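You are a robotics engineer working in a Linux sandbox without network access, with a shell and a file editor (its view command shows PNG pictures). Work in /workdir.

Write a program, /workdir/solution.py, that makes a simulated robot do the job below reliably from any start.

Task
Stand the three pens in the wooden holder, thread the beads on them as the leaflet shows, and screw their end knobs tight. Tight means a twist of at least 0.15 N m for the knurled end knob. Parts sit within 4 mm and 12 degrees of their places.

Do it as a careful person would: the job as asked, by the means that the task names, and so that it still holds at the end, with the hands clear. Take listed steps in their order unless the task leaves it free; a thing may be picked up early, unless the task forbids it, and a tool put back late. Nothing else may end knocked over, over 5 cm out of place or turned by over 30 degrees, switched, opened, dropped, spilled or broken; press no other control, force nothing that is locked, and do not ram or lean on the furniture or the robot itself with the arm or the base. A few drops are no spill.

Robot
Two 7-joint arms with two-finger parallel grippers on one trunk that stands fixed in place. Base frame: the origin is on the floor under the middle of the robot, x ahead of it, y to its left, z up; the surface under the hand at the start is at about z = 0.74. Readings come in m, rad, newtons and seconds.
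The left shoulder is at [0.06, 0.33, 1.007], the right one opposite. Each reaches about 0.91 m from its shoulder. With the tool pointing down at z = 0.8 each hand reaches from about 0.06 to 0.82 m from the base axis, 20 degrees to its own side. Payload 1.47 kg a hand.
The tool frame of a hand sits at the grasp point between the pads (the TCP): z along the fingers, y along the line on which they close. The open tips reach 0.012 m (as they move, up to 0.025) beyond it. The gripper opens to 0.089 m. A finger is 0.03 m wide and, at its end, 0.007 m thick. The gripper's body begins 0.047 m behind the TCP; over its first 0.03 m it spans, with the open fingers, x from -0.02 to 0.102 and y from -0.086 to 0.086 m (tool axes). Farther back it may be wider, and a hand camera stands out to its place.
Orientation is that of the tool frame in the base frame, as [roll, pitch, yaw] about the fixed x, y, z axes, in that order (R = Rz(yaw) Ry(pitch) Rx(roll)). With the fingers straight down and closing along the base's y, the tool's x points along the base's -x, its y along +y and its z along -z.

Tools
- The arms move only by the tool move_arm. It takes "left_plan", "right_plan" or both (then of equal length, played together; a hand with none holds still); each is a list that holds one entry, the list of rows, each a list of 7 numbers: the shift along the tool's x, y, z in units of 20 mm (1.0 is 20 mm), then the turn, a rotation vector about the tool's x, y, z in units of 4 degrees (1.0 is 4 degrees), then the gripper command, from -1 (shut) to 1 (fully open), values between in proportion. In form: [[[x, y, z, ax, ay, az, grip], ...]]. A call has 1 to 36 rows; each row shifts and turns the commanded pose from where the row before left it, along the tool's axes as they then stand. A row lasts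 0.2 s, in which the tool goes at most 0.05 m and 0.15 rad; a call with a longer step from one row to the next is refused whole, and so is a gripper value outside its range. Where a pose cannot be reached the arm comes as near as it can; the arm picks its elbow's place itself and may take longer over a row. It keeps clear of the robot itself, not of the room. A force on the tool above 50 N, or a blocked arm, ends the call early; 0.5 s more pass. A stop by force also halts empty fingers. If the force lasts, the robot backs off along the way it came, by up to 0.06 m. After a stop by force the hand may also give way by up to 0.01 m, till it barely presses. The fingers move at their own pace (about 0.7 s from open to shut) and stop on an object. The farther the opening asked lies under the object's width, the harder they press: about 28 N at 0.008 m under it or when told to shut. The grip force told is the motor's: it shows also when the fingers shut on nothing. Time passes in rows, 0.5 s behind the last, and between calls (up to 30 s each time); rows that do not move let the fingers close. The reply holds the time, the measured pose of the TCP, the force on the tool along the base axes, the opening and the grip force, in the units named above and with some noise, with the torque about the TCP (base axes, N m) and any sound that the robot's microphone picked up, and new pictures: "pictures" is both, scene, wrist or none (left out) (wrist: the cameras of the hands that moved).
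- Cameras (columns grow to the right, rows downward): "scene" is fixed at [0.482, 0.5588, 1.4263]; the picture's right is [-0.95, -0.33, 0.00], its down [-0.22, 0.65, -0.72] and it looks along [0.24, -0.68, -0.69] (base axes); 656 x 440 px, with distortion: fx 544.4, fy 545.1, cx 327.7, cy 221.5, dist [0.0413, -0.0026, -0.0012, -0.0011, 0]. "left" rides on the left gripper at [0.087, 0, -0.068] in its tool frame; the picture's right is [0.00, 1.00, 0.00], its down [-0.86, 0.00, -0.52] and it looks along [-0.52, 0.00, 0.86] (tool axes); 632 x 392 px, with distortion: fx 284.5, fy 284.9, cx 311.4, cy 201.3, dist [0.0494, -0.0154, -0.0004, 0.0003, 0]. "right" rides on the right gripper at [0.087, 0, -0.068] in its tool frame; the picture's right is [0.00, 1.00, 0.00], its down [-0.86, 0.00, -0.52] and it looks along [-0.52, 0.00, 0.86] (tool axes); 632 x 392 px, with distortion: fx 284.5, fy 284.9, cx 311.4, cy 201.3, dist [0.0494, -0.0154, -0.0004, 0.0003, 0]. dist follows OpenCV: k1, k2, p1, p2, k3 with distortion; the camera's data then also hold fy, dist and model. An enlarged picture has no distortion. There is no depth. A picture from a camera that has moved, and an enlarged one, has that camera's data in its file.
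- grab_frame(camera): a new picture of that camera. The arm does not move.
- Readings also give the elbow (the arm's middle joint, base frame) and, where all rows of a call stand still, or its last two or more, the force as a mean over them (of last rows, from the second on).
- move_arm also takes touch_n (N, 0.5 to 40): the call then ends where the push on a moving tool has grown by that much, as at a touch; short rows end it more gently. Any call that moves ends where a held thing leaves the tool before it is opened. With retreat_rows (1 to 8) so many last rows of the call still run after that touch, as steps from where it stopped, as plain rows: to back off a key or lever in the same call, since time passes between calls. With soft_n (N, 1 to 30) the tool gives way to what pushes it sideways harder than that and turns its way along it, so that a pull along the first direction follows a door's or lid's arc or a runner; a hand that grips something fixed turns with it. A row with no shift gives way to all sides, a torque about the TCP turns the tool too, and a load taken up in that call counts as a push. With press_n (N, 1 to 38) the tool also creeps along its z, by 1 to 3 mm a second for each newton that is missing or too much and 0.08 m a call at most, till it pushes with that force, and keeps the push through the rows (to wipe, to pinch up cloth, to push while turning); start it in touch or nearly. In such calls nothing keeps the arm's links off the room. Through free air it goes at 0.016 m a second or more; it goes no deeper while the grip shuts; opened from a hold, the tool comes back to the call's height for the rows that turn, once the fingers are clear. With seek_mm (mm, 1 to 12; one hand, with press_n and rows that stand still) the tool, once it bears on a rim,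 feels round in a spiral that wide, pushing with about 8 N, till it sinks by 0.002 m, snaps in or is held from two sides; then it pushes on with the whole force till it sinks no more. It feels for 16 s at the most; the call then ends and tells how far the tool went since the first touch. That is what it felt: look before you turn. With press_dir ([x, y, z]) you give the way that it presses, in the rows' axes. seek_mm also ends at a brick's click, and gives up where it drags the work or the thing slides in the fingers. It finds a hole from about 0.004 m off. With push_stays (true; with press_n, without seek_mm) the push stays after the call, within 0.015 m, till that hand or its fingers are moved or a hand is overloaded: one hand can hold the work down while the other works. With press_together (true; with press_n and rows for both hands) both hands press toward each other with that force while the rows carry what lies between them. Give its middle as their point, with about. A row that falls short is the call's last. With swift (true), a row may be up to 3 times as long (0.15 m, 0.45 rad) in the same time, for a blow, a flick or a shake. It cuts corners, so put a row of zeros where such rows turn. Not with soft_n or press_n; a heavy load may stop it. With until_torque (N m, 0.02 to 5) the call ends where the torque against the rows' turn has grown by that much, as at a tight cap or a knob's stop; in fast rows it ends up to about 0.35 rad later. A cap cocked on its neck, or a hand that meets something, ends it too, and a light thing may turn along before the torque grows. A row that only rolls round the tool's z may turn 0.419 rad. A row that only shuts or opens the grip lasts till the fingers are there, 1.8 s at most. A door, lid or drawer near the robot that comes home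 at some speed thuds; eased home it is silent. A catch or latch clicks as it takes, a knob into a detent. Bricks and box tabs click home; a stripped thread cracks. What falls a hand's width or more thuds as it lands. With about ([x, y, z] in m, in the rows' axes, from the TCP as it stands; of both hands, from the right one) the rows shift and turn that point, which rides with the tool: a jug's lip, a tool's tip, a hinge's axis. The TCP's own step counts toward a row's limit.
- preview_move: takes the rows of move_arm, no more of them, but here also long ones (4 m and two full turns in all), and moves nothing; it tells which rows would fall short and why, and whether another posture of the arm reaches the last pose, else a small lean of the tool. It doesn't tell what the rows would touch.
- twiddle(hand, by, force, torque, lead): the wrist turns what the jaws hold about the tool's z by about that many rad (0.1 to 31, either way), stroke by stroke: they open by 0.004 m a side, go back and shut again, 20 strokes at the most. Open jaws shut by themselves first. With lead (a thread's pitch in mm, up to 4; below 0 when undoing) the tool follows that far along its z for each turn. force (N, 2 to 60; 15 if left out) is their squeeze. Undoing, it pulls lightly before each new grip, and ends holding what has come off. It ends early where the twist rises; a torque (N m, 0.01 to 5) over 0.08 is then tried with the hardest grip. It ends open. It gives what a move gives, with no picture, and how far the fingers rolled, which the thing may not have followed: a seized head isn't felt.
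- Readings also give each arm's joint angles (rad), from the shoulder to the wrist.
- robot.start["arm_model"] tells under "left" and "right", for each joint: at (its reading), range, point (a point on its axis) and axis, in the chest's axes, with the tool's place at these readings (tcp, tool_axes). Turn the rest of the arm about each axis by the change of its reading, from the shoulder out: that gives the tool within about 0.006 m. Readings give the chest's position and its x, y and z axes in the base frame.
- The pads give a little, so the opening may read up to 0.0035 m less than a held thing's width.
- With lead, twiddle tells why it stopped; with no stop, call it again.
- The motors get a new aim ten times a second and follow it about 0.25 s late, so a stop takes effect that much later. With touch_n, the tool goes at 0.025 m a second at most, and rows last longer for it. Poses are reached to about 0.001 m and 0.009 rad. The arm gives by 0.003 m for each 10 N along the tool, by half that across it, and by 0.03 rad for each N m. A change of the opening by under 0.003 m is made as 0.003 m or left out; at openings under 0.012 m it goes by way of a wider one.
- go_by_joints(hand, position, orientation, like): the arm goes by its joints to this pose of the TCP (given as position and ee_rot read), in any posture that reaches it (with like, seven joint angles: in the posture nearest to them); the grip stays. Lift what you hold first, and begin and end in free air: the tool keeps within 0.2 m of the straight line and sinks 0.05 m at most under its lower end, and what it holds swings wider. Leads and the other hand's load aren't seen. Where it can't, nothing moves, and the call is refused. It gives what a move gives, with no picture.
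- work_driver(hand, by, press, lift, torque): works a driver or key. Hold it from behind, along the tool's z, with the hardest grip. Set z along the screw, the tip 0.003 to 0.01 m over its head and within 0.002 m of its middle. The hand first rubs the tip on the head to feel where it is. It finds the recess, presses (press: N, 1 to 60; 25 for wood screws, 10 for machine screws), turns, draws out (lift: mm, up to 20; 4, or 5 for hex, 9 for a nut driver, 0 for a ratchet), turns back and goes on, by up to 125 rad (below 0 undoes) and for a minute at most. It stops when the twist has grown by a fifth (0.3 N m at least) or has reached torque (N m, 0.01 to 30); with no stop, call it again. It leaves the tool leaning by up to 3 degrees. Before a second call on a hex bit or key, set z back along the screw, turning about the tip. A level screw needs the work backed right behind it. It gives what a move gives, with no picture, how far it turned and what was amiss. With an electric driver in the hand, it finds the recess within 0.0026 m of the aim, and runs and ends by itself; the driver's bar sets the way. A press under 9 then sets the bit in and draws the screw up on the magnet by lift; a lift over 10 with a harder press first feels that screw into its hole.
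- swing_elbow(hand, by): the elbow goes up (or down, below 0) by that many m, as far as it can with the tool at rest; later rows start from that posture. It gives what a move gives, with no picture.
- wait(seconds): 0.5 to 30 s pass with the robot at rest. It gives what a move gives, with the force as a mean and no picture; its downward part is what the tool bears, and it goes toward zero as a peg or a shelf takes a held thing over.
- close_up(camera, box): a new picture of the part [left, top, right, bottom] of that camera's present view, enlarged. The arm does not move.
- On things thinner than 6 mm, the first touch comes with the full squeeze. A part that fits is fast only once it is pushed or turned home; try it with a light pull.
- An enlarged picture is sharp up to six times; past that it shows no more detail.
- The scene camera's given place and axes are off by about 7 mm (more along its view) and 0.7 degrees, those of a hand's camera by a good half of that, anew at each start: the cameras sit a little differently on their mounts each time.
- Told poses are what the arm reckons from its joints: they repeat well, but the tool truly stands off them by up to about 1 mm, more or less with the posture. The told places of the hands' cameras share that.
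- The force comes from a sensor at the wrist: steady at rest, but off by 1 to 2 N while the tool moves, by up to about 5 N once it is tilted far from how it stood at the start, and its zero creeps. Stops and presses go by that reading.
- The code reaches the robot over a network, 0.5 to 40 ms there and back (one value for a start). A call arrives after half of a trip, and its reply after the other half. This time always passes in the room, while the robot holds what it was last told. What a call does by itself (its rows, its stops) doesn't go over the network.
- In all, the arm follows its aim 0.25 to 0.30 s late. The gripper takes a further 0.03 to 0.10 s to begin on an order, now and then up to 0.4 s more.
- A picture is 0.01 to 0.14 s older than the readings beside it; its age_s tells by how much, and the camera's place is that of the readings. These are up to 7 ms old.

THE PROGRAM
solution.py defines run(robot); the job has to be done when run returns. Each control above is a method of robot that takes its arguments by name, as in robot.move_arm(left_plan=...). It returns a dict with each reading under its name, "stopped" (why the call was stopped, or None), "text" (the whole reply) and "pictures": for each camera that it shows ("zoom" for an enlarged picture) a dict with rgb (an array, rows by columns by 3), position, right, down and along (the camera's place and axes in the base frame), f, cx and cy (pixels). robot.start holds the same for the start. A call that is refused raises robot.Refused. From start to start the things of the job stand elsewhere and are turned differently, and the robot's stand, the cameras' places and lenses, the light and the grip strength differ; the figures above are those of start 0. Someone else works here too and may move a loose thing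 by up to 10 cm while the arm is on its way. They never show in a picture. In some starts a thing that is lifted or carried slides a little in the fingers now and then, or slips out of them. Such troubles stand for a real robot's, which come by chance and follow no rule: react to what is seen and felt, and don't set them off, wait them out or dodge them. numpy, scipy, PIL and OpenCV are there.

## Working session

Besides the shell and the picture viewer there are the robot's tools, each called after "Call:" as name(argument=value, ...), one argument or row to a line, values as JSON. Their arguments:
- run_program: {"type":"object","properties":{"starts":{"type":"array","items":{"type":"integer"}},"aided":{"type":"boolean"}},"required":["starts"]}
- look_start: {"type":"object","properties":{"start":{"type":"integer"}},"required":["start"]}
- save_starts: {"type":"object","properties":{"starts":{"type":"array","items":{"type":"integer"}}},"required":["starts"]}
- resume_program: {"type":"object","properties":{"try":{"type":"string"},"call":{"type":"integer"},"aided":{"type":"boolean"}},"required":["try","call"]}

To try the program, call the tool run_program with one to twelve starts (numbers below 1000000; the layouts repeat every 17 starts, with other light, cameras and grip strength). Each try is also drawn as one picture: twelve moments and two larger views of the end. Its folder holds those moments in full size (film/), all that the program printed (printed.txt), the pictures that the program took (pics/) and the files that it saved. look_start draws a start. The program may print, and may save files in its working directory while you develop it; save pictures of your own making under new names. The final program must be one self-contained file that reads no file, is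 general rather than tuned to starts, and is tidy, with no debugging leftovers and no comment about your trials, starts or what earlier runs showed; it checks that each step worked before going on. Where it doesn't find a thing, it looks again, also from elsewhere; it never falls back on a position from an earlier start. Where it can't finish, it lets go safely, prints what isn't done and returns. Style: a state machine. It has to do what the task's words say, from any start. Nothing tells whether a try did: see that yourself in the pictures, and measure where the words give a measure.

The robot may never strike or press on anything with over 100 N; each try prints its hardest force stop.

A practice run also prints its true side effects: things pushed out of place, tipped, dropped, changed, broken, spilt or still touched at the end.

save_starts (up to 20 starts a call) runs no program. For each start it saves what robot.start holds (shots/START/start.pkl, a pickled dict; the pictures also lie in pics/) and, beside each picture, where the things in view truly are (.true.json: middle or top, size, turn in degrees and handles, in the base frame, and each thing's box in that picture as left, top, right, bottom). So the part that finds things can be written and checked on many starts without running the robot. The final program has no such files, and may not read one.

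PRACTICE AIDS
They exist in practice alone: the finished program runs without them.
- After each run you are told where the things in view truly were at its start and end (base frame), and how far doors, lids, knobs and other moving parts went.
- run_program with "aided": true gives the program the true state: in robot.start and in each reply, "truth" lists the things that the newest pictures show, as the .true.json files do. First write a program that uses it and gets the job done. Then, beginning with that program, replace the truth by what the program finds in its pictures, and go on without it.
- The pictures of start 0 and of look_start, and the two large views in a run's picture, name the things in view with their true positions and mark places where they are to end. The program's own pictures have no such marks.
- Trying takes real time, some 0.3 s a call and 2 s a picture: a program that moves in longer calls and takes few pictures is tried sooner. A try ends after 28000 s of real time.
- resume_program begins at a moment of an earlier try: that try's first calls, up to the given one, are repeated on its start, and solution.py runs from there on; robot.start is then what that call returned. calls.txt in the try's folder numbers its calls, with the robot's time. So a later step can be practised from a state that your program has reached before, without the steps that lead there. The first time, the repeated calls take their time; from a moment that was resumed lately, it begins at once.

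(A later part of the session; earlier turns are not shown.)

```bash
cd /workdir && cat dev/p6_bench.py
```

```text
# ------------------------------------------------------------------ the leaflet

BEAD_LAYERS = ((ROUND, 'round', ('white', 'orange', 'green')),
               (FLOWER, 'flower', ('red', 'white', 'yellow')),
               (ROUND, 'round', ('yellow', 'blue', 'pink')))
ROD_TOP = PEN_SEATED + PEN_LENGTH
STACK_FOOT = PEN_SEATED + COLLAR_TOP


class Part:
    """One step of the leaflet: what goes into or onto which hole. A pen has no shape or layer."""

    def __init__(self, name, colour, hole, shape=None, layer=None):
        self.name, self.colour, self.hole, self.shape, self.layer = name, colour, hole, shape, layer
        self.pose = None            # where it was last seen lying
        self.view = None            # and the picture of that
        self.near = None            # where to look for it first
        self.blocked = []           # azimuths at which the fingers met something beside it
        self.misses = 0             # how often it has missed its rod
        self.turned = 0.0           # how far a knob has been run down
        self.placed = False
        self.done = False

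    @property
    def seat(self):
        """The height of a threaded part's middle."""
        return STACK_FOOT + (self.layer + 0.5) * PART_HEIGHT


def leaflet_steps():
    pens = list(zip(HOLES, PEN_COLOURS))
    parts = [Part(f'{colour} pen', colour, hole) for hole, colour in pens]
    for layer, (shape, kind, colours) in enumerate(BEAD_LAYERS):
        parts += [Part(f'{colour} {kind} bead', colour, hole, shape, layer) for hole, colour in zip(HOLES, colours)]
    return parts + [Part(f'knob of the {colour} pen', 'grey', hole, KNOB, 3) for hole, colour in pens]


# ------------------------------------------------------------------ the bench

WORK_SPOT = upright([0.415, 0.02, HOLDER_TOP], 16 * DEG)
LOW_TRAVEL = TABLE + 0.065
GRIP_DEPTH = 18 * MM        # how far past the TCP a bead's or knob's middle is held
OVERHEAD = 0.062            # with the hand this far back, its camera looks almost straight down on a thing
PARKED_JOINTS = (0.0, -0.1, 0.0, 2.1, 0.0, 1.0, -0.4)
PLAY = 5 * MM               # between an open finger and the thing


class Bench:
    """What the robot knows of the table, and how its hands look at it and get about on it."""

    def __init__(self, robot):
        self.left, self.right = self.hands = Hand(robot, 'left'), Hand(robot, 'right')
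        self.hand = self.left
        self.parts = leaflet_steps()
        self.holder = None
        self.holder_lost = False

    def other(self, hand):
        return self.left if hand is self.right else self.right

    @property
    def row(self):
        """The direction of the holder's row of holes, away from the robot."""
        return wrap(bearing(self.holder.R[:, 0]), np.pi)

    def on_axis(self, part, z):
        return at_height(self.holder(HOLES[part.hole]), z)

    # ---- getting about

    def obstacles(self):
        """Points (x, y, z, radius) that cover the holder and what stands in it."""
        grid = np.mgrid[-85:86:10, -37.5:38:12.5, -30:1:15].reshape(3, -1).T * MM
        points = [np.c_[self.holder(grid), np.zeros(len(grid))]]
        for part in self.parts:
            if part.placed and part.shape:
                points.append([[*self.on_axis(part, part.seat), part.shape.radius]])
            elif part.placed:
                points.append([[*self.on_axis(part, z), 8 * MM if z < STACK_FOOT - 5 * MM else 3 * MM]
                               for z in np.arange(HOLDER_TOP, ROD_TOP, 5 * MM)])
        return np.vstack(points)

    def use(self, hand):
        """Let that hand work, with the other one out of its way."""
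        self.park(self.other(hand))
        self.hand = hand

    def park(self, hand):
        """Bring the hand aside by its joints, which keeps the elbow from swinging out."""
        spot = Pose([0.55, 0.3 * hand.side, 0.99], tool_axes(-25 * DEG * hand.side, 10 * DEG))
        if norm(hand.aim.p - spot.p) > 0.02:
            hand.rise(spot.p[2])
            hand.unwind()
            if not hand.swing_to(spot, PARKED_JOINTS):
                self.travel(hand, spot)

    def travel(self, hand, target, floor=LOW_TRAVEL):
        """Go to the pose by the lowest way that keeps clear of the holder and the pens."""
        if target is None:
            raise Trouble('the place is out of reach')
        hand.lift_elbow()
        obstacles = self.obstacles() if self.holder else None
        for z in np.arange(floor, 0.98, 0.015):
            stops = hand.raised(hand.aim, z), hand.raised(target, z), target
            if obstacles is None:
                break
            gaps = [hand.clearance(pose, obstacles) for pose in hand.path(stops, 0.012)]
            if min(gaps) >= min(gaps[0], gaps[-1], 0.022) - MM:
                break
        hand.go(*stops)

    def come_sideways(self, hand, point, azimuth):
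        """Go to the point with the fingers down, then raise them halfway towards the azimuth.

        Turning first and raising afterwards leaves the wrist above the hand, clear of the table.
        """
        self.travel(hand, Pose(point, tool_axes(azimuth)))
        hand.lift_elbow(0.37)
        hand.go(Pose(point, tool_axes(azimuth, 45 * DEG)))
        hand.lift_elbow(0.41)

    def clear_spot(self, hand, wanted, size, shifts):
        """The pose nearest to the wanted one at which a patch of that size is bare table."""
        aside = 0.5 * hand.side if hand.held else 0.0
        self.travel(hand, hand.viewpoint(at_height(wanted.p, TABLE), 0.0, 0.34, aside, -0.22, 10 * DEG))
        plan = Plan(hand.look(), TABLE, wanted.p - 0.22, wanted.p + 0.22, 2 * MM)
        busy = plan.edges() | ~plan.seen
        holder = plan.covered(np.vstack([holder_corners(self.holder, 0.02, z) for z in (0, -HOLDER_SIZE[2])]))
        busy = busy & ~holder if wanted is WORK_SPOT else busy | holder
        room = cv2.distanceTransform((~busy).astype(np.uint8), cv2.DIST_L2, 3) * plan.step
        patch = np.mgrid[-0.5:0.5:21j, -0.5:0.5:11j, 0:1].reshape(3, -1).T * [*size[:2], 0]

        def cost(shift):
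            return norm(shift) + 20 * max(0.0, 0.014 - plan.at(room, wanted(patch) + shift).min())

        best = min((np.array([x, y, 0.0]) for x, y in itertools.product(*shifts)), key=cost)
        print('   spot', best, round(cost(best), 3), plan.at(room, wanted(patch) + best).min())  #DBG
        if plan.at(room, wanted(patch) + best).min() < 2 * MM:
            raise Trouble('there is no bare place on the table')
        return wanted.shifted(best)

    # ---- the holder

    def calibrate_on_holder(self, hand, azimuth):
        """Look at the holes from several sides to learn how the camera sits; gives the pictures."""
        hand.opening = 0.02
        views = []
        for turned, distance, right in ((0, 0.28, 0), (0, 0.17, 0.6), (0, 0.17, -0.6), (-80, 0.16, 0), (80, 0.16, 0)):
            pose = hand.viewpoint(self.holder.p, azimuth + turned * DEG, distance, right)
            if pose:
                self.travel(hand, pose)
                views.append(hand.look(self.holder.p, 0.14))
        found = calibrate(views, self.holder)
        print('   calibration', hand.name, len(views), found and (found[0].p / MM, rotvec(found[0].R) / DEG, found[1].p, round(found[2] / MM, 2)))  #DBG
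        if found is None or found[2] > 0.5 * MM:
            raise Trouble('the holes of the holder were not seen well')
        hand.fix, holder, _ = found
        self.holder = upright(at_height(holder.p, HOLDER_TOP), bearing(holder.R[:, 0]))
        for view in views:
            view.pose = view.told * hand.fix
        return views

    def accept_holder(self, holder):
        """Take the new pose, keeping which end is which; gives how far the holder has moved."""
        before = self.holder or holder
        if holder.R[:, 0] @ before.R[:, 0] < 0:
            holder = holder * upright([0, 0, 0], np.pi)
        self.holder = holder
        return holder_shift(holder, before)

    def track_holder(self, hand, allowed=8 * MM):
        """Bring the holder's pose up to date from where the hand is."""
        holder = follow_holder(hand.look(), self.holder)
        if holder is None:
            self.holder_lost = True
            raise Trouble('the holder is not where it was')
        moved = self.accept_holder(holder)
        if moved > 1.5 * MM: print('   holder moved', round(moved / MM, 1))  #DBG
        if moved > allowed:
            raise Trouble('the holder was moved')

    def holder_is_handy(self):
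        off = np.abs(self.holder.p - WORK_SPOT.p)
        return off[0] < 0.05 and off[1] < 0.1 and abs(self.row - bearing(WORK_SPOT.R[:, 0])) < 8 * DEG

    def plan_carry(self, spot):
        """The easiest hand, grip (in the holder's axes) and end pose to bring the holder to the spot."""
        plans = []
        for hand, end, pitch, back, flip in itertools.product(
                self.hands, (0, np.pi), np.arange(0, 46, 15) * DEG, (0, 0.02, 0.04), (0, np.pi)):
            grip = Pose(-back * heading(end) - 7 * MM * UP, tool_axes(end, pitch))
            goal = spot * upright([0, 0, 0], flip)
            poses = [self.holder * grip, goal * grip]
            if all(hand.can_reach(pose.shifted(UP * lift)) for pose in poses for lift in (0, 0.06)):
                twists = [abs(hand.twist(pose)) for pose in poses]
                cost = pitch + 25 * back + 5 * hand.stretch(poses[0]) + 0.15 * sum(np.square(twists))
                plans.append((cost, hand, grip, goal))
        if not plans:
            raise Trouble('the holder is out of reach')
        return min(plans, key=lambda plan: plan[0])[1:]

    # ---- finding parts

    def lookouts(self, part):
        """Hands and the points to look at: where the part should be, its tray, then the whole table."""
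        hand = self.right if part.shape in (ROUND, FLOWER) else self.left
        if part.near is not None:
            yield self.left if part.near[1] > 0.05 else self.right if part.near[1] < -0.05 else hand, part.near
        for x, y in ((0.7, 0.22), (0.42, 0.14), (0.68, 0.0), (0.5, 0.0), (0.55, 0.38), (0.8, 0.2)):
            for who in (hand, self.other(hand)):
                yield who, np.array([x, y * who.side, TABLE])

    def note_place(self, part):
        """Remember where the part lies, as the place to look first for it and for those of its tray."""
        part.near = part.pose.p if part.shape else part.pose([0, 0, 0.07])
        for other in self.parts:
            if other.near is None and other.shape is KNOB:
                if not part.shape and other.hole == part.hole:
                    other.near = part.pose([0, 0, -0.035])
            elif other.near is None and bool(other.shape) == bool(part.shape):
                other.near = part.near

    def hidden_by_pens(self, view, point):
        """Whether the picture shows a standing pen or its beads in front of that point."""
        ray = unit(point - view.eye)
        tops = self.obstacles()
        tops = tops[tops[:, 3] > 0]
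        return bool(np.any(np.linalg.norm(np.cross(tops[:, :3] - view.eye, ray), axis=1) < tops[:, 3] + 2 * MM))

    def see_pen(self, hand, part):
        wide = hand.look()
        for middle, yaw in pen_spots(wide, part.colour):
            if self.hidden_by_pens(wide, middle):
                continue
            view = hand.look(middle, 0.19)
            fit = max((fit_lying_pen(view, lying_pen(view.on_level(view.project(middle), z), yaw + half))
                       for half in (0, np.pi) for z in (PEN_ON_RAILS, TABLE + 7 * MM)), key=lambda fit: fit.share)
            if rod_contrast(view, end_for_end(fit.pose)) > rod_contrast(view, fit.pose):
                fit = fit_lying_pen(view, end_for_end(fit.pose))
            print('   candidate', middle, fit.pose.p, fit.pose.axis, rounded(fit.support), round(rod_contrast(view, fit.pose), 2))  #DBG
            if (fit.support.get('barrel', 0) > 0.5 and rod_contrast(view, fit.pose) > 0.08
                    and pen_colour(view, fit.pose) == part.colour):
                return fit.pose, view
        return None, None

    def knob_spots(self, hand, around):
        for x, y in ((0, 0), (-0.07, -0.12), (-0.07, 0.12), (0.07, -0.12), (0.07, 0.12)):
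            view = hand.look(around + [x, y, 0], 0.15)
            for orientations in (KNOB.standing(), KNOB.toppled()):
                yield from ((view, spot) for spot in outline_spots(view, KNOB, orientations)[:3])

    def see_turned(self, hand, part, around):
        if part.shape is KNOB:
            spots = self.knob_spots(hand, around)
        else:
            wide = hand.look()
            spots = ((wide, spot) for spot in colour_spots(wide, part.colour))
        tried = []
        for source, spot in spots:
            if self.hidden_by_pens(source, spot) or any(norm(spot - old) < 5 * MM for old in tried):
                continue
            tried.append(spot)
            view = hand.look(spot, 0.08)
            pose = identify(view, part.shape, spot)
            if pose and (part.shape is KNOB or colour_at(view, pose.p) == part.colour):
                return pose, view
        return None, None

    # ---- planning grasps

    def pen_grasp(self, hand, pen, backwards=False):
        """The tool pose on a lying pen, or None. It leans so that the wrist is high once the pen is upright."""
        on_rails = pen([0, 0, 0.05])[2] > PEN_ON_RAILS - 4 * MM
        along, depth, most = (55 * MM, 15 * MM, 12) if on_rails else (66 * MM, 20 * MM, 2)
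        way = -pen.axis if backwards else pen.axis
        obstacles = self.obstacles()
        for lean in np.arange(most, -2, -1) * DEG:
            axes = tool_axes(bearing(way), np.arcsin(way[2]) - lean)
            grasp = Pose(pen([0, 0, along]) - axes[:, 2] * depth, axes)
            if hand.can_reach(grasp, 3 * MM) and hand.clearance(grasp, obstacles, 0.026) > 2 * MM:
                return grasp
        return None

    def turned_grasp(self, hand, part):
        """The best tool pose on a bead or knob, or None. A toppled one is taken by the fingers' corners."""
        pose, radius = part.pose, part.shape.radius
        usual = hand.outward(pose.p) / 2
        if pose.axis[2] > 0.9:
            azimuths = bearing(pose.R[:, 0]) + (18 + np.arange(10) * 36) * DEG
            azimuths = azimuths if part.shape.petals else usual + np.arange(24) * 15 * DEG
            ways = itertools.product(azimuths, (0.0, 9 * MM, -9 * MM), np.array([0, 10, -10, 20]) * DEG)
        elif pose.axis[2] < -0.9:
            ways = itertools.product(usual + np.arange(12) * 30 * DEG, [-10 * MM], [0.0])
        else:
            ends = (1, -1) if part.shape is not KNOB and pose.axis[2] < 0.35 else (1,)
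            ways = [(bearing(end * pose.axis), -10 * MM, 0.0) for end in ends]
        plan = Plan(part.view, pose.p[2], pose.p - 0.04, pose.p + 0.04)
        busy = plan.edges() & ~plan.covered(pose(1.25 * part.shape.surface[::23]))
        ends = np.array([[x, side * (radius + PLAY + y), FINGERTIP] for x in np.linspace(-18, 18, 19) * MM
                         for y in np.linspace(-1, 11, 7) * MM for side in (1, -1)])
        floor = pose(part.shape.surface)[:, 2].min() + 2 * MM
        obstacles, best = self.obstacles(), (np.inf, None)
        for azimuth, aside, pitch in ways:
            axes = tool_axes(azimuth, pitch)
            grasp = Pose(pose.p - axes @ [aside, 0, GRIP_DEPTH], axes)
            lift = max(0.0, floor - grasp(ends)[:, 2].min())
            grasp = grasp * Pose([0, 0, -lift])
            cost = (0.25 * abs(wrap(azimuth - usual)) + 60 * abs(aside) + 4 * abs(pitch)
                    + 2.5 * np.sqrt(plan.at(busy, grasp(ends)).mean())
                    + 2 * sum(abs(wrap(azimuth - old, np.pi)) < 25 * DEG for old in part.blocked))
            if (cost < best[0] and lift < 4 * MM and hand.can_reach(grasp)
                    and hand.clearance(grasp, obstacles, 2 * (radius + PLAY)) > 2 * MM):
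                best = cost, grasp
        return best[1]

    def grasp_for(self, hand, part):
        if part.shape:
            return self.turned_grasp(hand, part)
        return self.pen_grasp(hand, part.pose) or self.pen_grasp(hand, part.pose, backwards=True)

    # ---- measuring

    def refit_pen(self, hand, part):
        view = hand.look(part.pose([0, 0, 0.065]), 0.15)
        fit = fit_lying_pen(view, part.pose)
        print('   pen', (fit.pose.p - part.pose.p) / MM, rounded(fit.support))  #DBG
        if fit.support.get('barrel', 0) < 0.5 or rod_contrast(view, fit.pose) < rod_contrast(view, end_for_end(fit.pose)):
            raise Trouble(f'the {part.name} is not where it was')
        part.pose = fit.pose

    def refit_turned(self, hand, part, earlier=None):
        """Bring a lying part's pose up to date, with an earlier picture for its height; gives the picture."""
        view = hand.look(part.pose.p, 0.04)
        standing = part.pose.axis[2] > 0.9
        fit = fit_resting(view, part.shape, part.pose.p, [part.pose.R], 4 * MM if earlier else 8 * MM)
        if earlier:
            fit = Fit([earlier, view], part.shape, fit.pose,
                      spread(2, 2, 2, 0.2 if standing else 5, 5 if part.shape.petals else 0.01), behind_fingers,
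                      reaches=(12, 7, 4, 3, 2))
        print('   part', (fit.pose.p - part.pose.p) / MM, fit.pose.p / MM, rounded(fit.support))  #DBG
        if fit.share < 0.45:
            raise Trouble(f'the {part.name} is not where it was')
        part.pose = upright(fit.pose.p, bearing(fit.pose.R[:, 0])) if standing else fit.pose
        return view

    def measure_pen(self, hand, part):
        """Bring up to date how the pen lies in the fingers."""
        view = hand.look()
        was = view.tool * hand.held
        rolled = np.interp(hand.width / MM, (12.0, 12.9, 13.4), (30, 20, 0)) * DEG
        start, _ = search(view, pen_outline, was * upright([0, 0, 0], rolled), spread(3, 0.5, 6, 0.01, 0.01), 12 * MM,
                          behind_fingers)
        unsure = [2 * MM, MM, 5 * MM, 0.5 * DEG, 5 * DEG, 2 * DEG]
        fit = Fit([view], pen_outline, start, unsure, behind_fingers, reaches=(10, 7, 4, 3, 2))
        d = was.inverse() * fit.pose  #DBG
        print('   held pen', d.p / MM, rotvec(d.R) / DEG, rounded(fit.support), hand.width)  #DBG
        if fit.share < 0.4 or not hand.holding:
            hand.unsure = True
            raise Trouble(f'the {part.name} has slid in the fingers')
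        held = view.tool.inverse() * fit.pose
        hand.held = Pose(held.p, frame_along(held.axis, [0, 0, -1]))

    def measure_turned(self, hand, part):
        """Bring up to date how the bead or knob sits in the fingers."""
        view = hand.look(hand.pose(hand.held.p), 0.04)
        was = view.tool * hand.held
        fits = []
        for tilt in np.array([0, 12, -12, 25, -25]) * DEG:
            start = Pose(was.p, turn(tilt * view.tool.R[:, 1]) @ was.R)
            pose, _ = search(view, part.shape, start, spread(2, 2, 3, 0.01, 0.01), 8 * MM, behind_fingers)
            fits.append(Fit([view], part.shape, pose, spread(1.5, 1.5, 3, 4, 5 if part.shape.petals else 0.01),
                            behind_fingers))
            if fits[-1].share > 0.72:
                break
        fit = max(fits, key=lambda fit: fit.share)
        held = view.tool.inverse() * fit.pose
        print('   held', held.p / MM, hand.held.p / MM, held.axis, [round(f.share, 2) for f in fits], hand.width)  #DBG
        if fit.share < 0.4 or not hand.holding:
            hand.unsure = True
            raise Trouble(f'the {part.name} has slid in the fingers')
        # One picture tells the direction well and the distance poorly, so the least slide is assumed.
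        ray = unit(held.p - view.tool.local(view.eye))
        slid = (held.p - hand.held.p) * [1, 0, 1]
        doubt = 1 / (1 + (0.3 + norm(np.cross(slid, ray)) / MM) ** 2)
        tilted = angle_between(held.axis, hand.held.axis) > 3.5 * DEG
        hand.held = Pose(held.p - doubt * (slid @ ray) * ray, held.R if tilted else hand.held.R)

    def see_rod(self, hand, part):
        """Where the top of the part's rod is."""
        guess = upright(self.on_axis(part, ROD_TOP))
        view = hand.look(guess.p, 0.03)

        def outline(eye):
            return rod_outline(eye, min(ROD_TOP - part.seat + PART_HEIGHT / 2, 15 * MM))

        pose, _ = search(view, outline, guess, spread(3, 3, 0.01, 0.01, 0.01), 7 * MM)
        fit = Fit([view], outline, pose, spread(1, 1, 0.1, 1, 0.01), reaches=(4, 3, 2))
        print('   rod', (fit.pose.p - guess.p) / MM, rounded(fit.support))  #DBG
        if fit.share < 0.66:
            raise Trouble('the rod is not in sight')
        return fit.pose.p

    def off_the_beads(self, hand, part):
        """How far the held knob is from the axis of the bead beneath it."""
        beneath = at_height(hand.pose(hand.held.p), part.seat - PART_HEIGHT)
        view = hand.look(beneath, 0.045)
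        fit = fit_resting(view, ROUND, beneath, ROUND.standing(), 6 * MM)
        print('   beneath', (view.on_level(view.project(fit.pose.p), beneath[2]) - beneath) / MM, rounded(fit.support))  #DBG
        return norm(view.on_level(view.project(fit.pose.p), beneath[2]) - beneath)

    def see_standing(self, hand, part):
        """Whether a pen stands home in the part's hole, and not on its rim."""
        pen = Pose(self.on_axis(part, PEN_SEATED), self.holder.R)
        view = hand.look(pen([0, 0, 0.085]), 0.13)
        home, caught = (fit_standing_pen(view, pen.shifted(UP * z)) for z in (0.0, ON_RIM))
        print('   standing', (home.pose.p - pen.p) / MM, rounded(home.support), (caught.pose.p - pen.p) / MM, rounded(caught.support))  #DBG
        collar = home.support.get('collar', 0)
        return home.support.get('barrel', 0) > 0.55 and collar > max(0.55, caught.support.get('collar', 0))

    def see_threaded(self, hand, part):
        """The pose of the bead or knob on its rod, or None."""
        seat = self.on_axis(part, part.seat)
        fit = fit_resting(hand.look(seat, 0.045), part.shape, seat, part.shape.standing(), 6 * MM)
        print('   threaded', (fit.pose.p - seat) / MM, rounded(fit.support))  #DBG
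        return fit.pose if fit.share > 0.5 and norm(fit.pose.p - seat) < 8 * MM else None
```

```bash
cd /workdir && cat dev/p7_job.py
```

```text
# ------------------------------------------------------------------ the job

TOUCH = 4.0                 # N
THREAD_PITCH = 0.5 * MM
THREAD_TRAVEL = 3 * MM      # from where a knob's thread takes to where it meets the beads
SNUG = 0.09                 # N m
TIGHT = 0.16                # N m, with a margin over the 0.15 that is asked
KNOB_GRIP = 17.5 * MM       # the TCP's height over the knob's middle, with the fingertips on the knob alone
LOW_KNOB_GRIPS = np.array([14.5, 14.0, 13.5]) * MM      # and with them on the top bead's shoulder too
SWING = 150 * DEG           # how far the wrist turns to each side
BARREL_GRIP = HOLDER_TOP + 0.03
NUDGES = np.array([[0, 0, 0], [0, 0, 0], [1, 0, 0], [-1, 0, 0], [0, 1, 0], [0, -1, 0]]) * 1.3 * MM
MOST_TROUBLES = 9           # for one step


class Job(Bench):
    """The state machine. Each state is a method that gives the next state or raises Trouble."""

    def __init__(self, robot):
        super().__init__(robot)
        self.part = None
        self.ready = False          # the holder is at the work spot and both cameras are calibrated
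        self.troubles = 0

    def run(self, state=None):
        state = state or self.survey
        while state:
            try:
                state = state()
            except Trouble as trouble:
                print(f'Trouble: {trouble}.')
                self.troubles += 1
                state = self.recover if self.troubles <= MOST_TROUBLES else self.give_up

    # ---- the holder

    def survey(self):
        """Look over the table and learn its colour in each camera."""
        for hand in self.hands:
            hand.opening = 0.02
            hand.lift_elbow()
            hand.go(Pose([0.45, 0.22 * hand.side, 1.0], tool_axes(-hand.side * 90 * DEG)))
            hand.unwind()
            hand.go(Pose([0.54, 0.2 * hand.side, 0.99], tool_axes(0, 25 * DEG)))
            view = hand.look()
            patch = np.mgrid[0.36:0.5:0.01, -0.3:0.3:0.01, TABLE:1].reshape(3, -1).T
            hand.table = np.median(view.colours(patch), 0)
        return self.find_holder

    def find_holder(self):
        far, near = (0.58, 31), (0.42, 15)
        for x, pitch in (near, far, (0.5, 20)) if self.ready else (far, near, (0.6, 45)):
            for hand in (self.right, self.left):
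                self.use(hand)
                self.travel(hand, Pose([x, 0.08 * hand.side, 0.99], tool_axes(0, pitch * DEG)), 0.95)
                holder = spot_holder(hand.look())
                if holder:
                    self.accept_holder(holder)
                    self.holder_lost = False
                    return self.next_part if self.ready else self.fetch_holder
        raise Trouble('the holder is not in sight')

    def fetch_holder(self):
        """Set the holder down near the robot, where both hands reach it from above and from the side."""
        if self.holder_is_handy():
            return self.calibrate
        spot = self.clear_spot(self.hand, WORK_SPOT, HOLDER_SIZE,
                               (np.arange(-15, 11, 5) * MM, np.arange(-70, 71, 10) * MM))
        hand, grip, goal = self.plan_carry(spot)
        self.use(hand)
        self.calibrate_on_holder(hand, hand.outward(self.holder.p))
        hand.opening = FULL_OPENING
        self.travel(hand, (self.holder * grip).shifted(UP * 0.055))
        self.track_holder(hand)
        hand.go((self.holder * grip).shifted(UP * 0.035))
        hand.go(self.holder * grip, step=0.005, touch_n=8)
        hand.grip(0)
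        if abs(hand.width - HOLDER_SIZE[1]) > 4 * MM:
            raise Trouble('the holder is not in the fingers')
        lift = UP * 0.03
        between = Pose(0.3 * self.holder.p + 0.7 * goal.p, self.holder.R)
        hand.go(hand.aim.shifted(lift), step=0.006)
        hand.go((between * grip).shifted(lift), (goal * grip).shifted(lift), step=0.02)
        hand.move((goal * grip).shifted(-3 * MM * UP), step=0.004, touch_n=TOUCH + 2)
        hand.grip(FULL_OPENING)
        hand.rise(HOLDER_TOP + 0.06)
        self.holder = goal
        self.track_holder(hand, np.inf)
        if not self.holder_is_handy():
            raise Trouble('the holder has not come to the work spot')
        return self.calibrate

    def calibrate(self):
        """Calibrate both cameras at the work spot and tell the holder's front by its lettering."""
        ink = {1: 0.0, -1: 0.0}
        for hand in (self.hand, self.other(self.hand)):
            self.use(hand)
            for view in self.calibrate_on_holder(hand, self.row):
                aside = self.holder.local(view.eye)[1]
                if abs(aside) > 0.08:
                    side = int(np.sign(aside))
                    ink[side] = max(ink[side], lettering(view, self.holder, side))
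        print('   ink', ink)  #DBG
        if max(ink.values()) < 1.5 * min(ink.values()):
            raise Trouble('the lettering of the holder was not seen')
        if ink[1] > ink[-1]:
            self.holder = self.holder * upright([0, 0, 0], np.pi)
        # The pens go in from the near end on, so that the hand never passes one that stands.
        self.parts[:3] = sorted(self.parts[:3], key=lambda pen: self.on_axis(pen, TABLE)[0])
        self.ready, self.troubles = True, 0
        return self.next_part

    # ---- fetching a part

    def next_part(self):
        part = next((part for part in self.parts if not part.done), None)
        if part is not self.part:
            self.part, self.troubles = part, 0
        if part is None:
            return self.finish
        if not self.parts[0].placed and not self.holder_is_handy():
            self.ready = False
            return self.fetch_holder
        for hand in self.hands:
            if hand.held:
                self.use(hand)
                return self.after_pick()
        return self.check_part if part.placed else self.find_part

    def find_part(self):
        part = self.part
        for hand, point in self.lookouts(part):
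            pitch = np.interp(point[0], (0.5, 0.7), (5, 20)) * DEG
            pose = hand.viewpoint(at_height(point, TABLE), hand.outward(point) / 2, 0.30, down=-0.2, pitch=pitch)
            if pose is None:
                continue
            self.use(hand)
            hand.opening = 0.02
            self.travel(hand, pose)
            hand.unwind()
            part.pose, part.view = self.see_turned(hand, part, point) if part.shape else self.see_pen(hand, part)
            if part.pose:
                if part.shape in (ROUND, FLOWER) and part.pose.axis[2] < 0:
                    part.pose = part.pose * Pose([0, 0, 0], turn([np.pi, 0, 0]))
                self.note_place(part)
                for taker in (hand, self.other(hand)) if part.shape else self.hands:
                    if self.grasp_for(taker, part):
                        self.use(taker)
                        return self.pick_turned if part.shape else self.pick_pen
                raise Trouble(f'the {part.name} cannot be reached')
        raise Trouble(f'the {part.name} is not in sight')

    def pick_pen(self):
        hand, part = self.hand, self.part
        hand.opening = 0.026
        self.travel(hand, hand.raised(self.grasp_for(hand, part), part.pose.p[2] + 0.04))
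        self.refit_pen(hand, part)
        grasp = self.grasp_for(hand, part)
        if grasp is None:
            raise Trouble(f'the {part.name} cannot be reached')
        hand.go(grasp.shifted(UP * 0.02))
        hand.go(grasp, step=0.004, touch_n=TOUCH + 2)
        self.refit_pen(hand, part)
        hand.grip(0)
        if not 10.5 * MM < hand.width < 15 * MM:
            raise Trouble(f'the {part.name} is not in the fingers')
        held = hand.pose.inverse() * part.pose
        hand.held = Pose(held.p * [1, 0, 1], frame_along(held.axis * [1, 0, 1], [0, 0, -1]))
        hand.rise(LOW_TRAVEL + 0.01)
        return self.after_pick()

    def pick_turned(self):
        hand, part = self.hand, self.part
        hand.opening = 2 * (part.shape.radius + PLAY)
        grip = self.turned_grasp(hand, part).shifted(-part.pose.p)
        azimuth, obstacles = hand.azimuth(grip.shifted(part.pose.p)), self.obstacles()
        print('   grasp', hand.name, round(azimuth / DEG), grip.local([0, 0, 0]) / MM, grip.axis)  #DBG
        overheads = [grip.shifted(part.pose.p - OVERHEAD * heading(azimuth) + UP * z) for z in (0.035, 0.09, 0.17)]
        self.travel(hand, next((pose for pose in overheads
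                                if hand.can_reach(pose) and hand.clearance(pose, obstacles) > 0.01), None))
        overhead = self.refit_turned(hand, part)
        self.travel(hand, grip.shifted(part.pose.p + UP * 0.024), TABLE + 0.05)
        self.refit_turned(hand, part, overhead)
        grasp = grip.shifted(part.pose.p)
        hand.go(grasp.shifted(UP * 0.017), settle=0)
        if hand.move(grasp, step=0.004, touch_n=TOUCH) and hand.pose.p[2] > grasp.p[2] + 1.5 * MM:
            part.blocked.append(azimuth)
            raise Trouble(f'the fingers met something beside the {part.name}')
        hand.grip(0)
        if abs(hand.width - 2 * part.shape.radius + MM) > 3.5 * MM:
            raise Trouble(f'the {part.name} is not in the fingers')
        held = hand.pose.inverse() * part.pose
        if part.shape is not KNOB and held.axis[0] < -0.8:
            held = held * Pose([0, 0, 0], turn([np.pi, 0, 0]))
        hand.held, part.blocked = Pose(held.p * [1, 0, 1], held.R), []
        hand.rise(LOW_TRAVEL)
        return self.after_pick()

    def after_pick(self):
        """The state that suits the way in which the hand holds the part."""
        hand, part = self.hand, self.part
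        axis = hand.held.axis
        if hand.unsure:
            return self.lay_down
        if part.shape is None:
            return self.stand_pen if hand is self.left and axis[0] > 0.9 and -0.45 < axis[2] < 0.06 else self.lay_down
        if axis[2] > -0.88:
            return self.lay_down
        return self.start_knob if part.shape is KNOB else self.thread_bead

    def lay_down(self):
        """Set the held part on the bare table, a bead or knob as upright as can be, to take it anew."""
        hand, part = self.hand, self.part
        self.troubles += 1
        if part.shape:
            shifts = np.arange(-20, 61, 10) * MM, np.arange(0, 101, 10) * MM * hand.side
            wanted = upright([0.37, self.holder.p[1] + 0.13 * hand.side, TABLE])
            spot = self.clear_spot(hand, wanted, [0.05, 0.05], shifts)
            tilt = np.arctan2(hand.held.axis[0], -hand.held.axis[2])
            pitch = np.clip(tilt + 2 * np.pi * (tilt < -2), -12 * DEG, 63 * DEG)
            azimuth = -100 * DEG * hand.side if pitch > 25 * DEG else 0.0
            axes = tool_axes(azimuth, pitch)
            if pitch > 25 * DEG:
                self.come_sideways(hand, at_height(spot.p, 0.88), azimuth)
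            corners = hand.held(part.shape.surface[::7])
        else:
            shifts = np.arange(-20, 61, 10) * MM, np.arange(0, 81, 10) * MM
            spot = self.clear_spot(hand, upright([0.39, self.holder.p[1] + 0.18, TABLE], 60 * DEG), [0.16, 0.05], shifts)
            way = np.sign(hand.held.axis[0])
            azimuth = 60 * DEG if way > 0 else -120 * DEG if hand is self.left else 180 * DEG
            axes = tool_axes(azimuth, np.clip(np.arcsin(way * hand.held.axis[2]), -0.25, 0.25))
            corners = hand.held(np.vstack([hexagon(12 * MM, z) for z in BARREL] + [[0, 0, 0], [0, 0, PEN_LENGTH]]))
        corners = np.vstack([corners, [[x, 0, FINGERTIP + MM] for x in (-0.015, 0.015)]]) @ axes.T
        down = Pose(spot.p - at_height(axes @ [hand.held.p[0] * bool(part.shape), 0, GRIP_DEPTH], corners[:, 2].min()), axes)
        self.travel(hand, down.shifted(UP * 0.02))
        hand.move(down.shifted(-MM * UP), step=0.003, touch_n=TOUCH)
        hand.grip(hand.width + 2 * PLAY)
        hand.held, hand.unsure, part.near = None, False, spot.p
        hand.go(hand.aim.shifted(UP * 0.03), step=0.006)
        self.withdraw(hand)
        return self.find_part if self.troubles <= MOST_TROUBLES else self.give_up

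    # ---- pens

    def seated_pen_pose(self, hand):
        """The tool pose with the held pen home in its hole, the hand coming from its own side."""
        tip = self.on_axis(self.part, PEN_SEATED)
        poses = [upright(tip, self.row + k * 60 * DEG) * hand.held.inverse() for k in range(6)]
        return min(poses, key=lambda pose: abs(wrap(bearing(pose.axis) + 115 * DEG)))

    def beside_hole(self, part):
        """Where the left hand waits, and from where it looks, when it works on that hole."""
        azimuth = self.row - 120 * DEG
        return self.on_axis(part, 0.87) - 0.115 * heading(azimuth) + [0.05, 0, 0], azimuth

    def stand_pen(self):
        hand, part = self.hand, self.part
        depth = HOLDER_TOP - PEN_SEATED
        waiting, azimuth = self.beside_hole(part)
        self.come_sideways(hand, waiting, azimuth)
        self.track_holder(hand)
        hand.go(Pose(waiting, self.seated_pen_pose(hand).R))
        hand.lift_elbow(0.42)
        self.measure_pen(hand, part)
        if self.after_pick() != self.stand_pen:
            return self.lay_down
        hand.go(self.seated_pen_pose(hand).shifted(UP * (depth + 0.018)))
        self.measure_pen(hand, part)
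        hole = self.holder * Pose(HOLES[part.hole])
        fit = Fit([hand.look(hole.p, 0.06)], hole_outline, hole, spread(2, 2, 0.1, 0.01, 1), behind_fingers)
        print('   hole', (fit.pose.p - hole.p) / MM, round(fit.share, 2), fit.count, hand.read('joint angles'))  #DBG
        if fit.count > 8 and fit.share < 0.3:
            raise Trouble('the hole is not under the pen')
        seated = self.seated_pen_pose(hand)
        # A hand that lies nearly level stays clear of the table and lets the pen slide the last bit.
        short = np.clip(TABLE + 0.028 - seated([BODY_BLOCK[0], 0, BODY_BLOCK[5]])[2], 0, 0.014)
        hand.go(seated.shifted(UP * (depth + 0.003)), step=0.01)
        part.placed = True
        stopped = hand.move(seated.shifted(UP * short), step=0.003, touch_n=TOUCH)
        print('   seated', stopped and stopped[:20], round(short / MM), (hand.pose.p - seated.p) / MM, hand.read('contact_force'))  #DBG
        height = hand.pose.p[2] - seated.p[2]
        if height > ON_RIM + 6 * MM or (height > short + 2 * MM and not self.rock_pen(hand, part)):
            raise Trouble(f'the {part.name} does not go into its hole')
        hand.grip(0.03)
        hand.held = None
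        hand.back_off(0.05)
        hand.go(Pose(waiting, seated.R), Pose(waiting, tool_axes(azimuth, 45 * DEG)))
        return self.check_part

    def rock_pen(self, hand, part):
        """With the barrel caught on the hole's rim, hold the pen loosely and circle till it slides home."""
        middle = hand.aim
        hand.grip(0.017)
        for radius in np.array([3, 4, 3, 4, 5]) * MM:
            hand.go(*[middle.shifted(radius * heading(k * np.pi / 4)) for k in range(9)], middle)
            if self.see_standing(hand, part):
                return True
        hand.grip(0)
        return False

    # ---- beads and knobs

    def over_rod(self, hand, rod, gap):
        """The tool pose that holds the part upright, with its foot that far above the rod's top."""
        axes = tool_axes(self.row)
        axis = axes @ hand.held.axis
        axes = turn(unit(np.cross(axis, UP)) * angle_between(axis, UP)) @ axes
        return Pose(rod + UP * (gap + PART_HEIGHT / 2) - axes @ hand.held.p, axes)

    def bring_over_rod(self, hand, part):
        """Bring the held part just over its rod; gives the rod's top."""
        aside = 7 * NUDGES[self.troubles % len(NUDGES)] - OVERHEAD * heading(self.row)
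        self.travel(hand, self.over_rod(hand, self.on_axis(part, ROD_TOP) + aside, 0.028))
        self.track_holder(hand)
        rod = self.see_rod(hand, part) + NUDGES[part.misses % len(NUDGES)]
        self.measure_turned(hand, part)
        if self.after_pick() == self.lay_down:
            raise Trouble(f'the {part.name} has tipped in the fingers')
        hand.go(self.over_rod(hand, rod, 0.02), self.over_rod(hand, rod, 0.008), step=0.015)
        self.measure_turned(hand, part)
        hand.go(self.over_rod(hand, rod, 0.003), step=0.005)
        print('   miss', (hand.pose.p - self.over_rod(hand, rod, 0).p) / MM)  #DBG
        part.placed = True
        return rod

    def thread_bead(self):
        hand, part = self.hand, self.part
        rod = self.bring_over_rod(hand, part)
        if hand.move(self.over_rod(hand, rod, -7 * MM), step=0.002, settle=0, touch_n=TOUCH):
            part.misses += 1
            raise Trouble(f'the {part.name} does not go onto the rod')
        home = self.over_rod(hand, self.on_axis(part, ROD_TOP), part.seat - PART_HEIGHT / 2 - ROD_TOP)
        touched = (hand.move(home.shifted(2 * MM * UP), step=0.005, settle=0, touch_n=TOUCH + 2)
                   or hand.move(home.shifted(-5 * MM * UP), step=0.0015, touch_n=TOUCH))
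        print('   home', touched and touched[:20], (hand.pose.p - home.p) / MM, hand.read('contact_force'))  #DBG
        if not touched and hand.holding:
            raise Trouble(f'there is no pen under the {part.name}')
        hand.grip(2 * (part.shape.radius + PLAY))
        hand.held = None
        hand.rise(ROD_TOP + FINGERTIP + 0.025)
        return self.check_part

    def start_knob(self):
        """Put the knob on the rod's end and turn it till its thread has taken."""
        hand, part = self.hand, self.part
        rod = self.bring_over_rod(hand, part)
        hand.move(self.over_rod(hand, rod, -6 * MM), step=0.001, settle=0, touch_n=3)
        depth = self.over_rod(hand, rod, 0).p[2] - hand.pose.p[2]
        print('   depth', round(depth / MM, 2), (hand.pose.p - self.over_rod(hand, rod, 0).p) / MM)  #DBG
        if not (0.5 * MM < depth < 5 * MM and hand.holding and self.off_the_beads(hand, part) < 3 * MM):
            part.misses += 1
            raise Trouble('the knob does not go onto the rod')
        start = hand.aim.shifted(-0.5 * MM * UP)
        axis = upright(start(hand.held.p))
        part.turned = min(np.pi, hand.twist(start) + 130 * DEG)
        hand.go(*[axis * upright([0, 0, 0], -angle) * axis.inverse() * start
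                  for angle in np.linspace(0, part.turned, 8)[1:]])
        hand.grip(2 * (KNOB.radius + PLAY))
        hand.held = None
        hand.rise(ROD_TOP + FINGERTIP + 0.025)
        return self.check_part

    def hold_pen(self):
        """The right hand takes the barrel by its flats, so that the twist does not turn the holder."""
        hand, part = self.right, self.part
        self.use(hand)
        azimuth = self.row + 90 * DEG
        waiting = self.on_axis(part, 0.88) - 0.13 * heading(azimuth)
        hand.opening = 0.028
        self.come_sideways(hand, waiting, azimuth)
        self.track_holder(hand)
        axes = tool_axes(azimuth, 82 * DEG)
        grip = Pose(self.on_axis(part, BARREL_GRIP) - 0.015 * axes[:, 2], axes)
        hand.go(Pose(waiting, axes), grip * Pose([0, 0, -0.04]))
        hand.go(grip, step=0.005, touch_n=TOUCH + 2)
        hand.grip(0)
        print('   keeper', hand.width, hand.read('contact_force'), hand.read('joint angles'), hand.read('elbow'))  #DBG
        if not 10 * MM < hand.width < 15 * MM:
            raise Trouble('the pen is not between the fingers')
        return self.run_down

    def on_knob(self, hand, height):
        """The tool pose at the start of a stroke, that high over the seated knob's middle."""
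        point = self.part.pose.p + UP * height
        return Pose(point, tool_axes(hand.outward(point) + SWING))

    def stroke(self, height, torque):
        """Wind back, take the knob and turn it; tells whether it withstood that torque."""
        hand = self.left
        hand.roll(hand.twist(hand.aim) - SWING)
        hand.go(self.on_knob(hand, height), step=0.004, touch_n=TOUCH + 2)
        hand.grip(0)
        width = hand.width
        if abs(width - 2 * KNOB.radius) > 4 * MM:
            raise Trouble('the knob is not between the fingers')
        turned, stopped = hand.roll(2 * SWING, push=THREAD_PITCH, until_torque=torque)
        print('   stroke', round(height / MM, 1), torque, 'turned', round(turned / DEG), round(self.part.turned + turned, 1), stopped and stopped[28:60], 'w', width, hand.width, 'z', round((hand.pose.p[2] - self.part.seat) / MM, 1), hand.read('ft_torque')[2], hand.read('contact_force'), hand.read('grasp_force'), knob_truth(self))  #DBG
        hand.grip(2 * (KNOB.radius + PLAY))
        self.part.turned += turned
        return bool(stopped) and 'torque' in stopped and width < 2 * KNOB.radius + MM

    def run_down(self):
        """The left hand turns the knob stroke by stroke till it meets the beads."""
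        hand = self.hand = self.left
        part = self.part
        part.pose = upright(self.on_axis(part, part.seat))
        hand.opening = 2 * (KNOB.radius + PLAY)
        self.travel(hand, self.on_knob(hand, 0.045), 0.94)
        whole = 2 * np.pi * THREAD_TRAVEL / THREAD_PITCH

        def height():
            return THREAD_TRAVEL * max(0.0, 1 - part.turned / whole)

        knob = self.see_threaded(hand, part)
        if knob is None:
            raise Trouble('the knob is not on its pen')
        ray = knob.p - hand.camera.p
        part.pose = upright(at_height(knob.p + ray * (part.seat + height() - knob.p[2]) / ray[2], part.seat))
        last = part.turned + 1.6 * whole
        while part.turned < last:
            if self.stroke(KNOB_GRIP + height(), SNUG):
                return self.tighten_knob
        part.turned = 0.0
        raise Trouble('the knob does not run down')

    def tighten_knob(self):
        """Turn the knob home with the fingertips holding the top bead down, then try its twist."""
        for height in LOW_KNOB_GRIPS:
            self.stroke(height, TIGHT)
        proved = any(self.stroke(KNOB_GRIP, TIGHT) for _ in range(3))
        if not proved:
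            if not self.stroke(KNOB_GRIP, SNUG):
                raise Trouble('the knob does not come tight')
            print(f'The {self.part.name} is turned as far as it goes; the fingers slip before its twist is shown.')
        self.part.done = True
        self.left.rise(ROD_TOP + FINGERTIP + 0.05)
        self.park(self.left)
        self.withdraw(self.right)
        return self.next_part

    # ---- checks, troubles and the end

    def check_part(self):
        """See whether the part is where the leaflet has it."""
        part = self.part
        if part.shape:
            hand = self.hand
            self.use(hand)
            above = self.on_axis(part, ROD_TOP + FINGERTIP + 0.025)
            if norm(hand.aim.p - above) > 0.012:
                self.travel(hand, Pose(above, tool_axes(self.row)))
            part.placed = self.see_threaded(hand, part) is not None
        else:
            hand = self.left
            self.use(hand)
            waiting, azimuth = self.beside_hole(part)
            if norm(hand.aim.p - waiting) > 0.012:
                self.come_sideways(hand, waiting, azimuth)
            self.track_holder(hand)
            part.placed = self.see_standing(hand, part)
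            self.withdraw(hand)
        if not part.placed:
            part.near, part.turned = self.on_axis(part, TABLE), 0.0
            raise Trouble(f'the {part.name} is not in its place')
        if part.shape is KNOB:
            return self.hold_pen
        part.done = True
        return self.next_part

    def withdraw(self, hand):
        """Bring the hand out of whatever it was doing, into free air with the fingers down."""
        if hand.opening == 0 and not hand.held:
            if hand.width > 0.05:
                hand.move(hand.aim.shifted(-0.04 * UP), step=0.004, touch_n=TOUCH + 2)
            hand.grip(min(max(hand.width + 2.4 * PLAY, 0.028), FULL_OPENING))
        if hand.aim.axis[2] > -0.8:
            if hand.held:
                hand.go(hand.aim.shifted(UP * max(0.0, 0.865 - hand.aim.p[2])), step=0.008)
            if self.holder and norm((hand.aim.p - self.holder.p)[:2]) < 0.11:
                hand.back_off(0.07)
            hand.rise(0.88)
            hand.go(Pose(hand.aim.p, tool_axes(hand.azimuth(hand.aim))))
        elif self.holder and hand.clearance(hand.aim, self.obstacles()) < 0.02:
            hand.rise(ROD_TOP + FINGERTIP + 0.03)
        else:
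            hand.rise(LOW_TRAVEL + 0.01)

    def recover(self):
        """Take stock after a trouble: keep what is still held, get clear, and go on from what is seen."""
        for hand in self.hands:
            if hand.held and hand.holding:
                self.part.placed = False
            elif hand.held:
                self.part.near = hand.pose(hand.held.p if self.part.shape else [0, 0, 0])
                hand.held, hand.unsure = None, False
            self.withdraw(hand)
        if not self.ready or self.holder_lost:
            return self.find_holder
        return self.next_part

    def give_up(self):
        """Set down what is held and leave the rest as it is."""
        for hand in self.hands:
            try:
                if hand.held and hand.holding:
                    self.withdraw(hand)
                    self.travel(hand, Pose([0.38, 0.2 * hand.side, LOW_TRAVEL], tool_axes(0.0)))
                    hand.move(hand.aim.shifted((TABLE + FINGERTIP - LOW_TRAVEL) * UP), step=0.003, touch_n=TOUCH)
                hand.held = None
                self.withdraw(hand)
            except Trouble as trouble:
                print(f'Trouble: {trouble}.')
        return self.finish

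    def finish(self):
        for hand in self.hands:
            try:
                self.park(hand)
            except Trouble as trouble:
                print(f'Trouble: {trouble}.')
        left_over = [part.name for part in self.parts if not part.done]
        print('Not done: ' + ', '.join(left_over) + '.' if left_over else 'All three pens are done.')
        return None


def run(robot):
    Job(robot).run()
```

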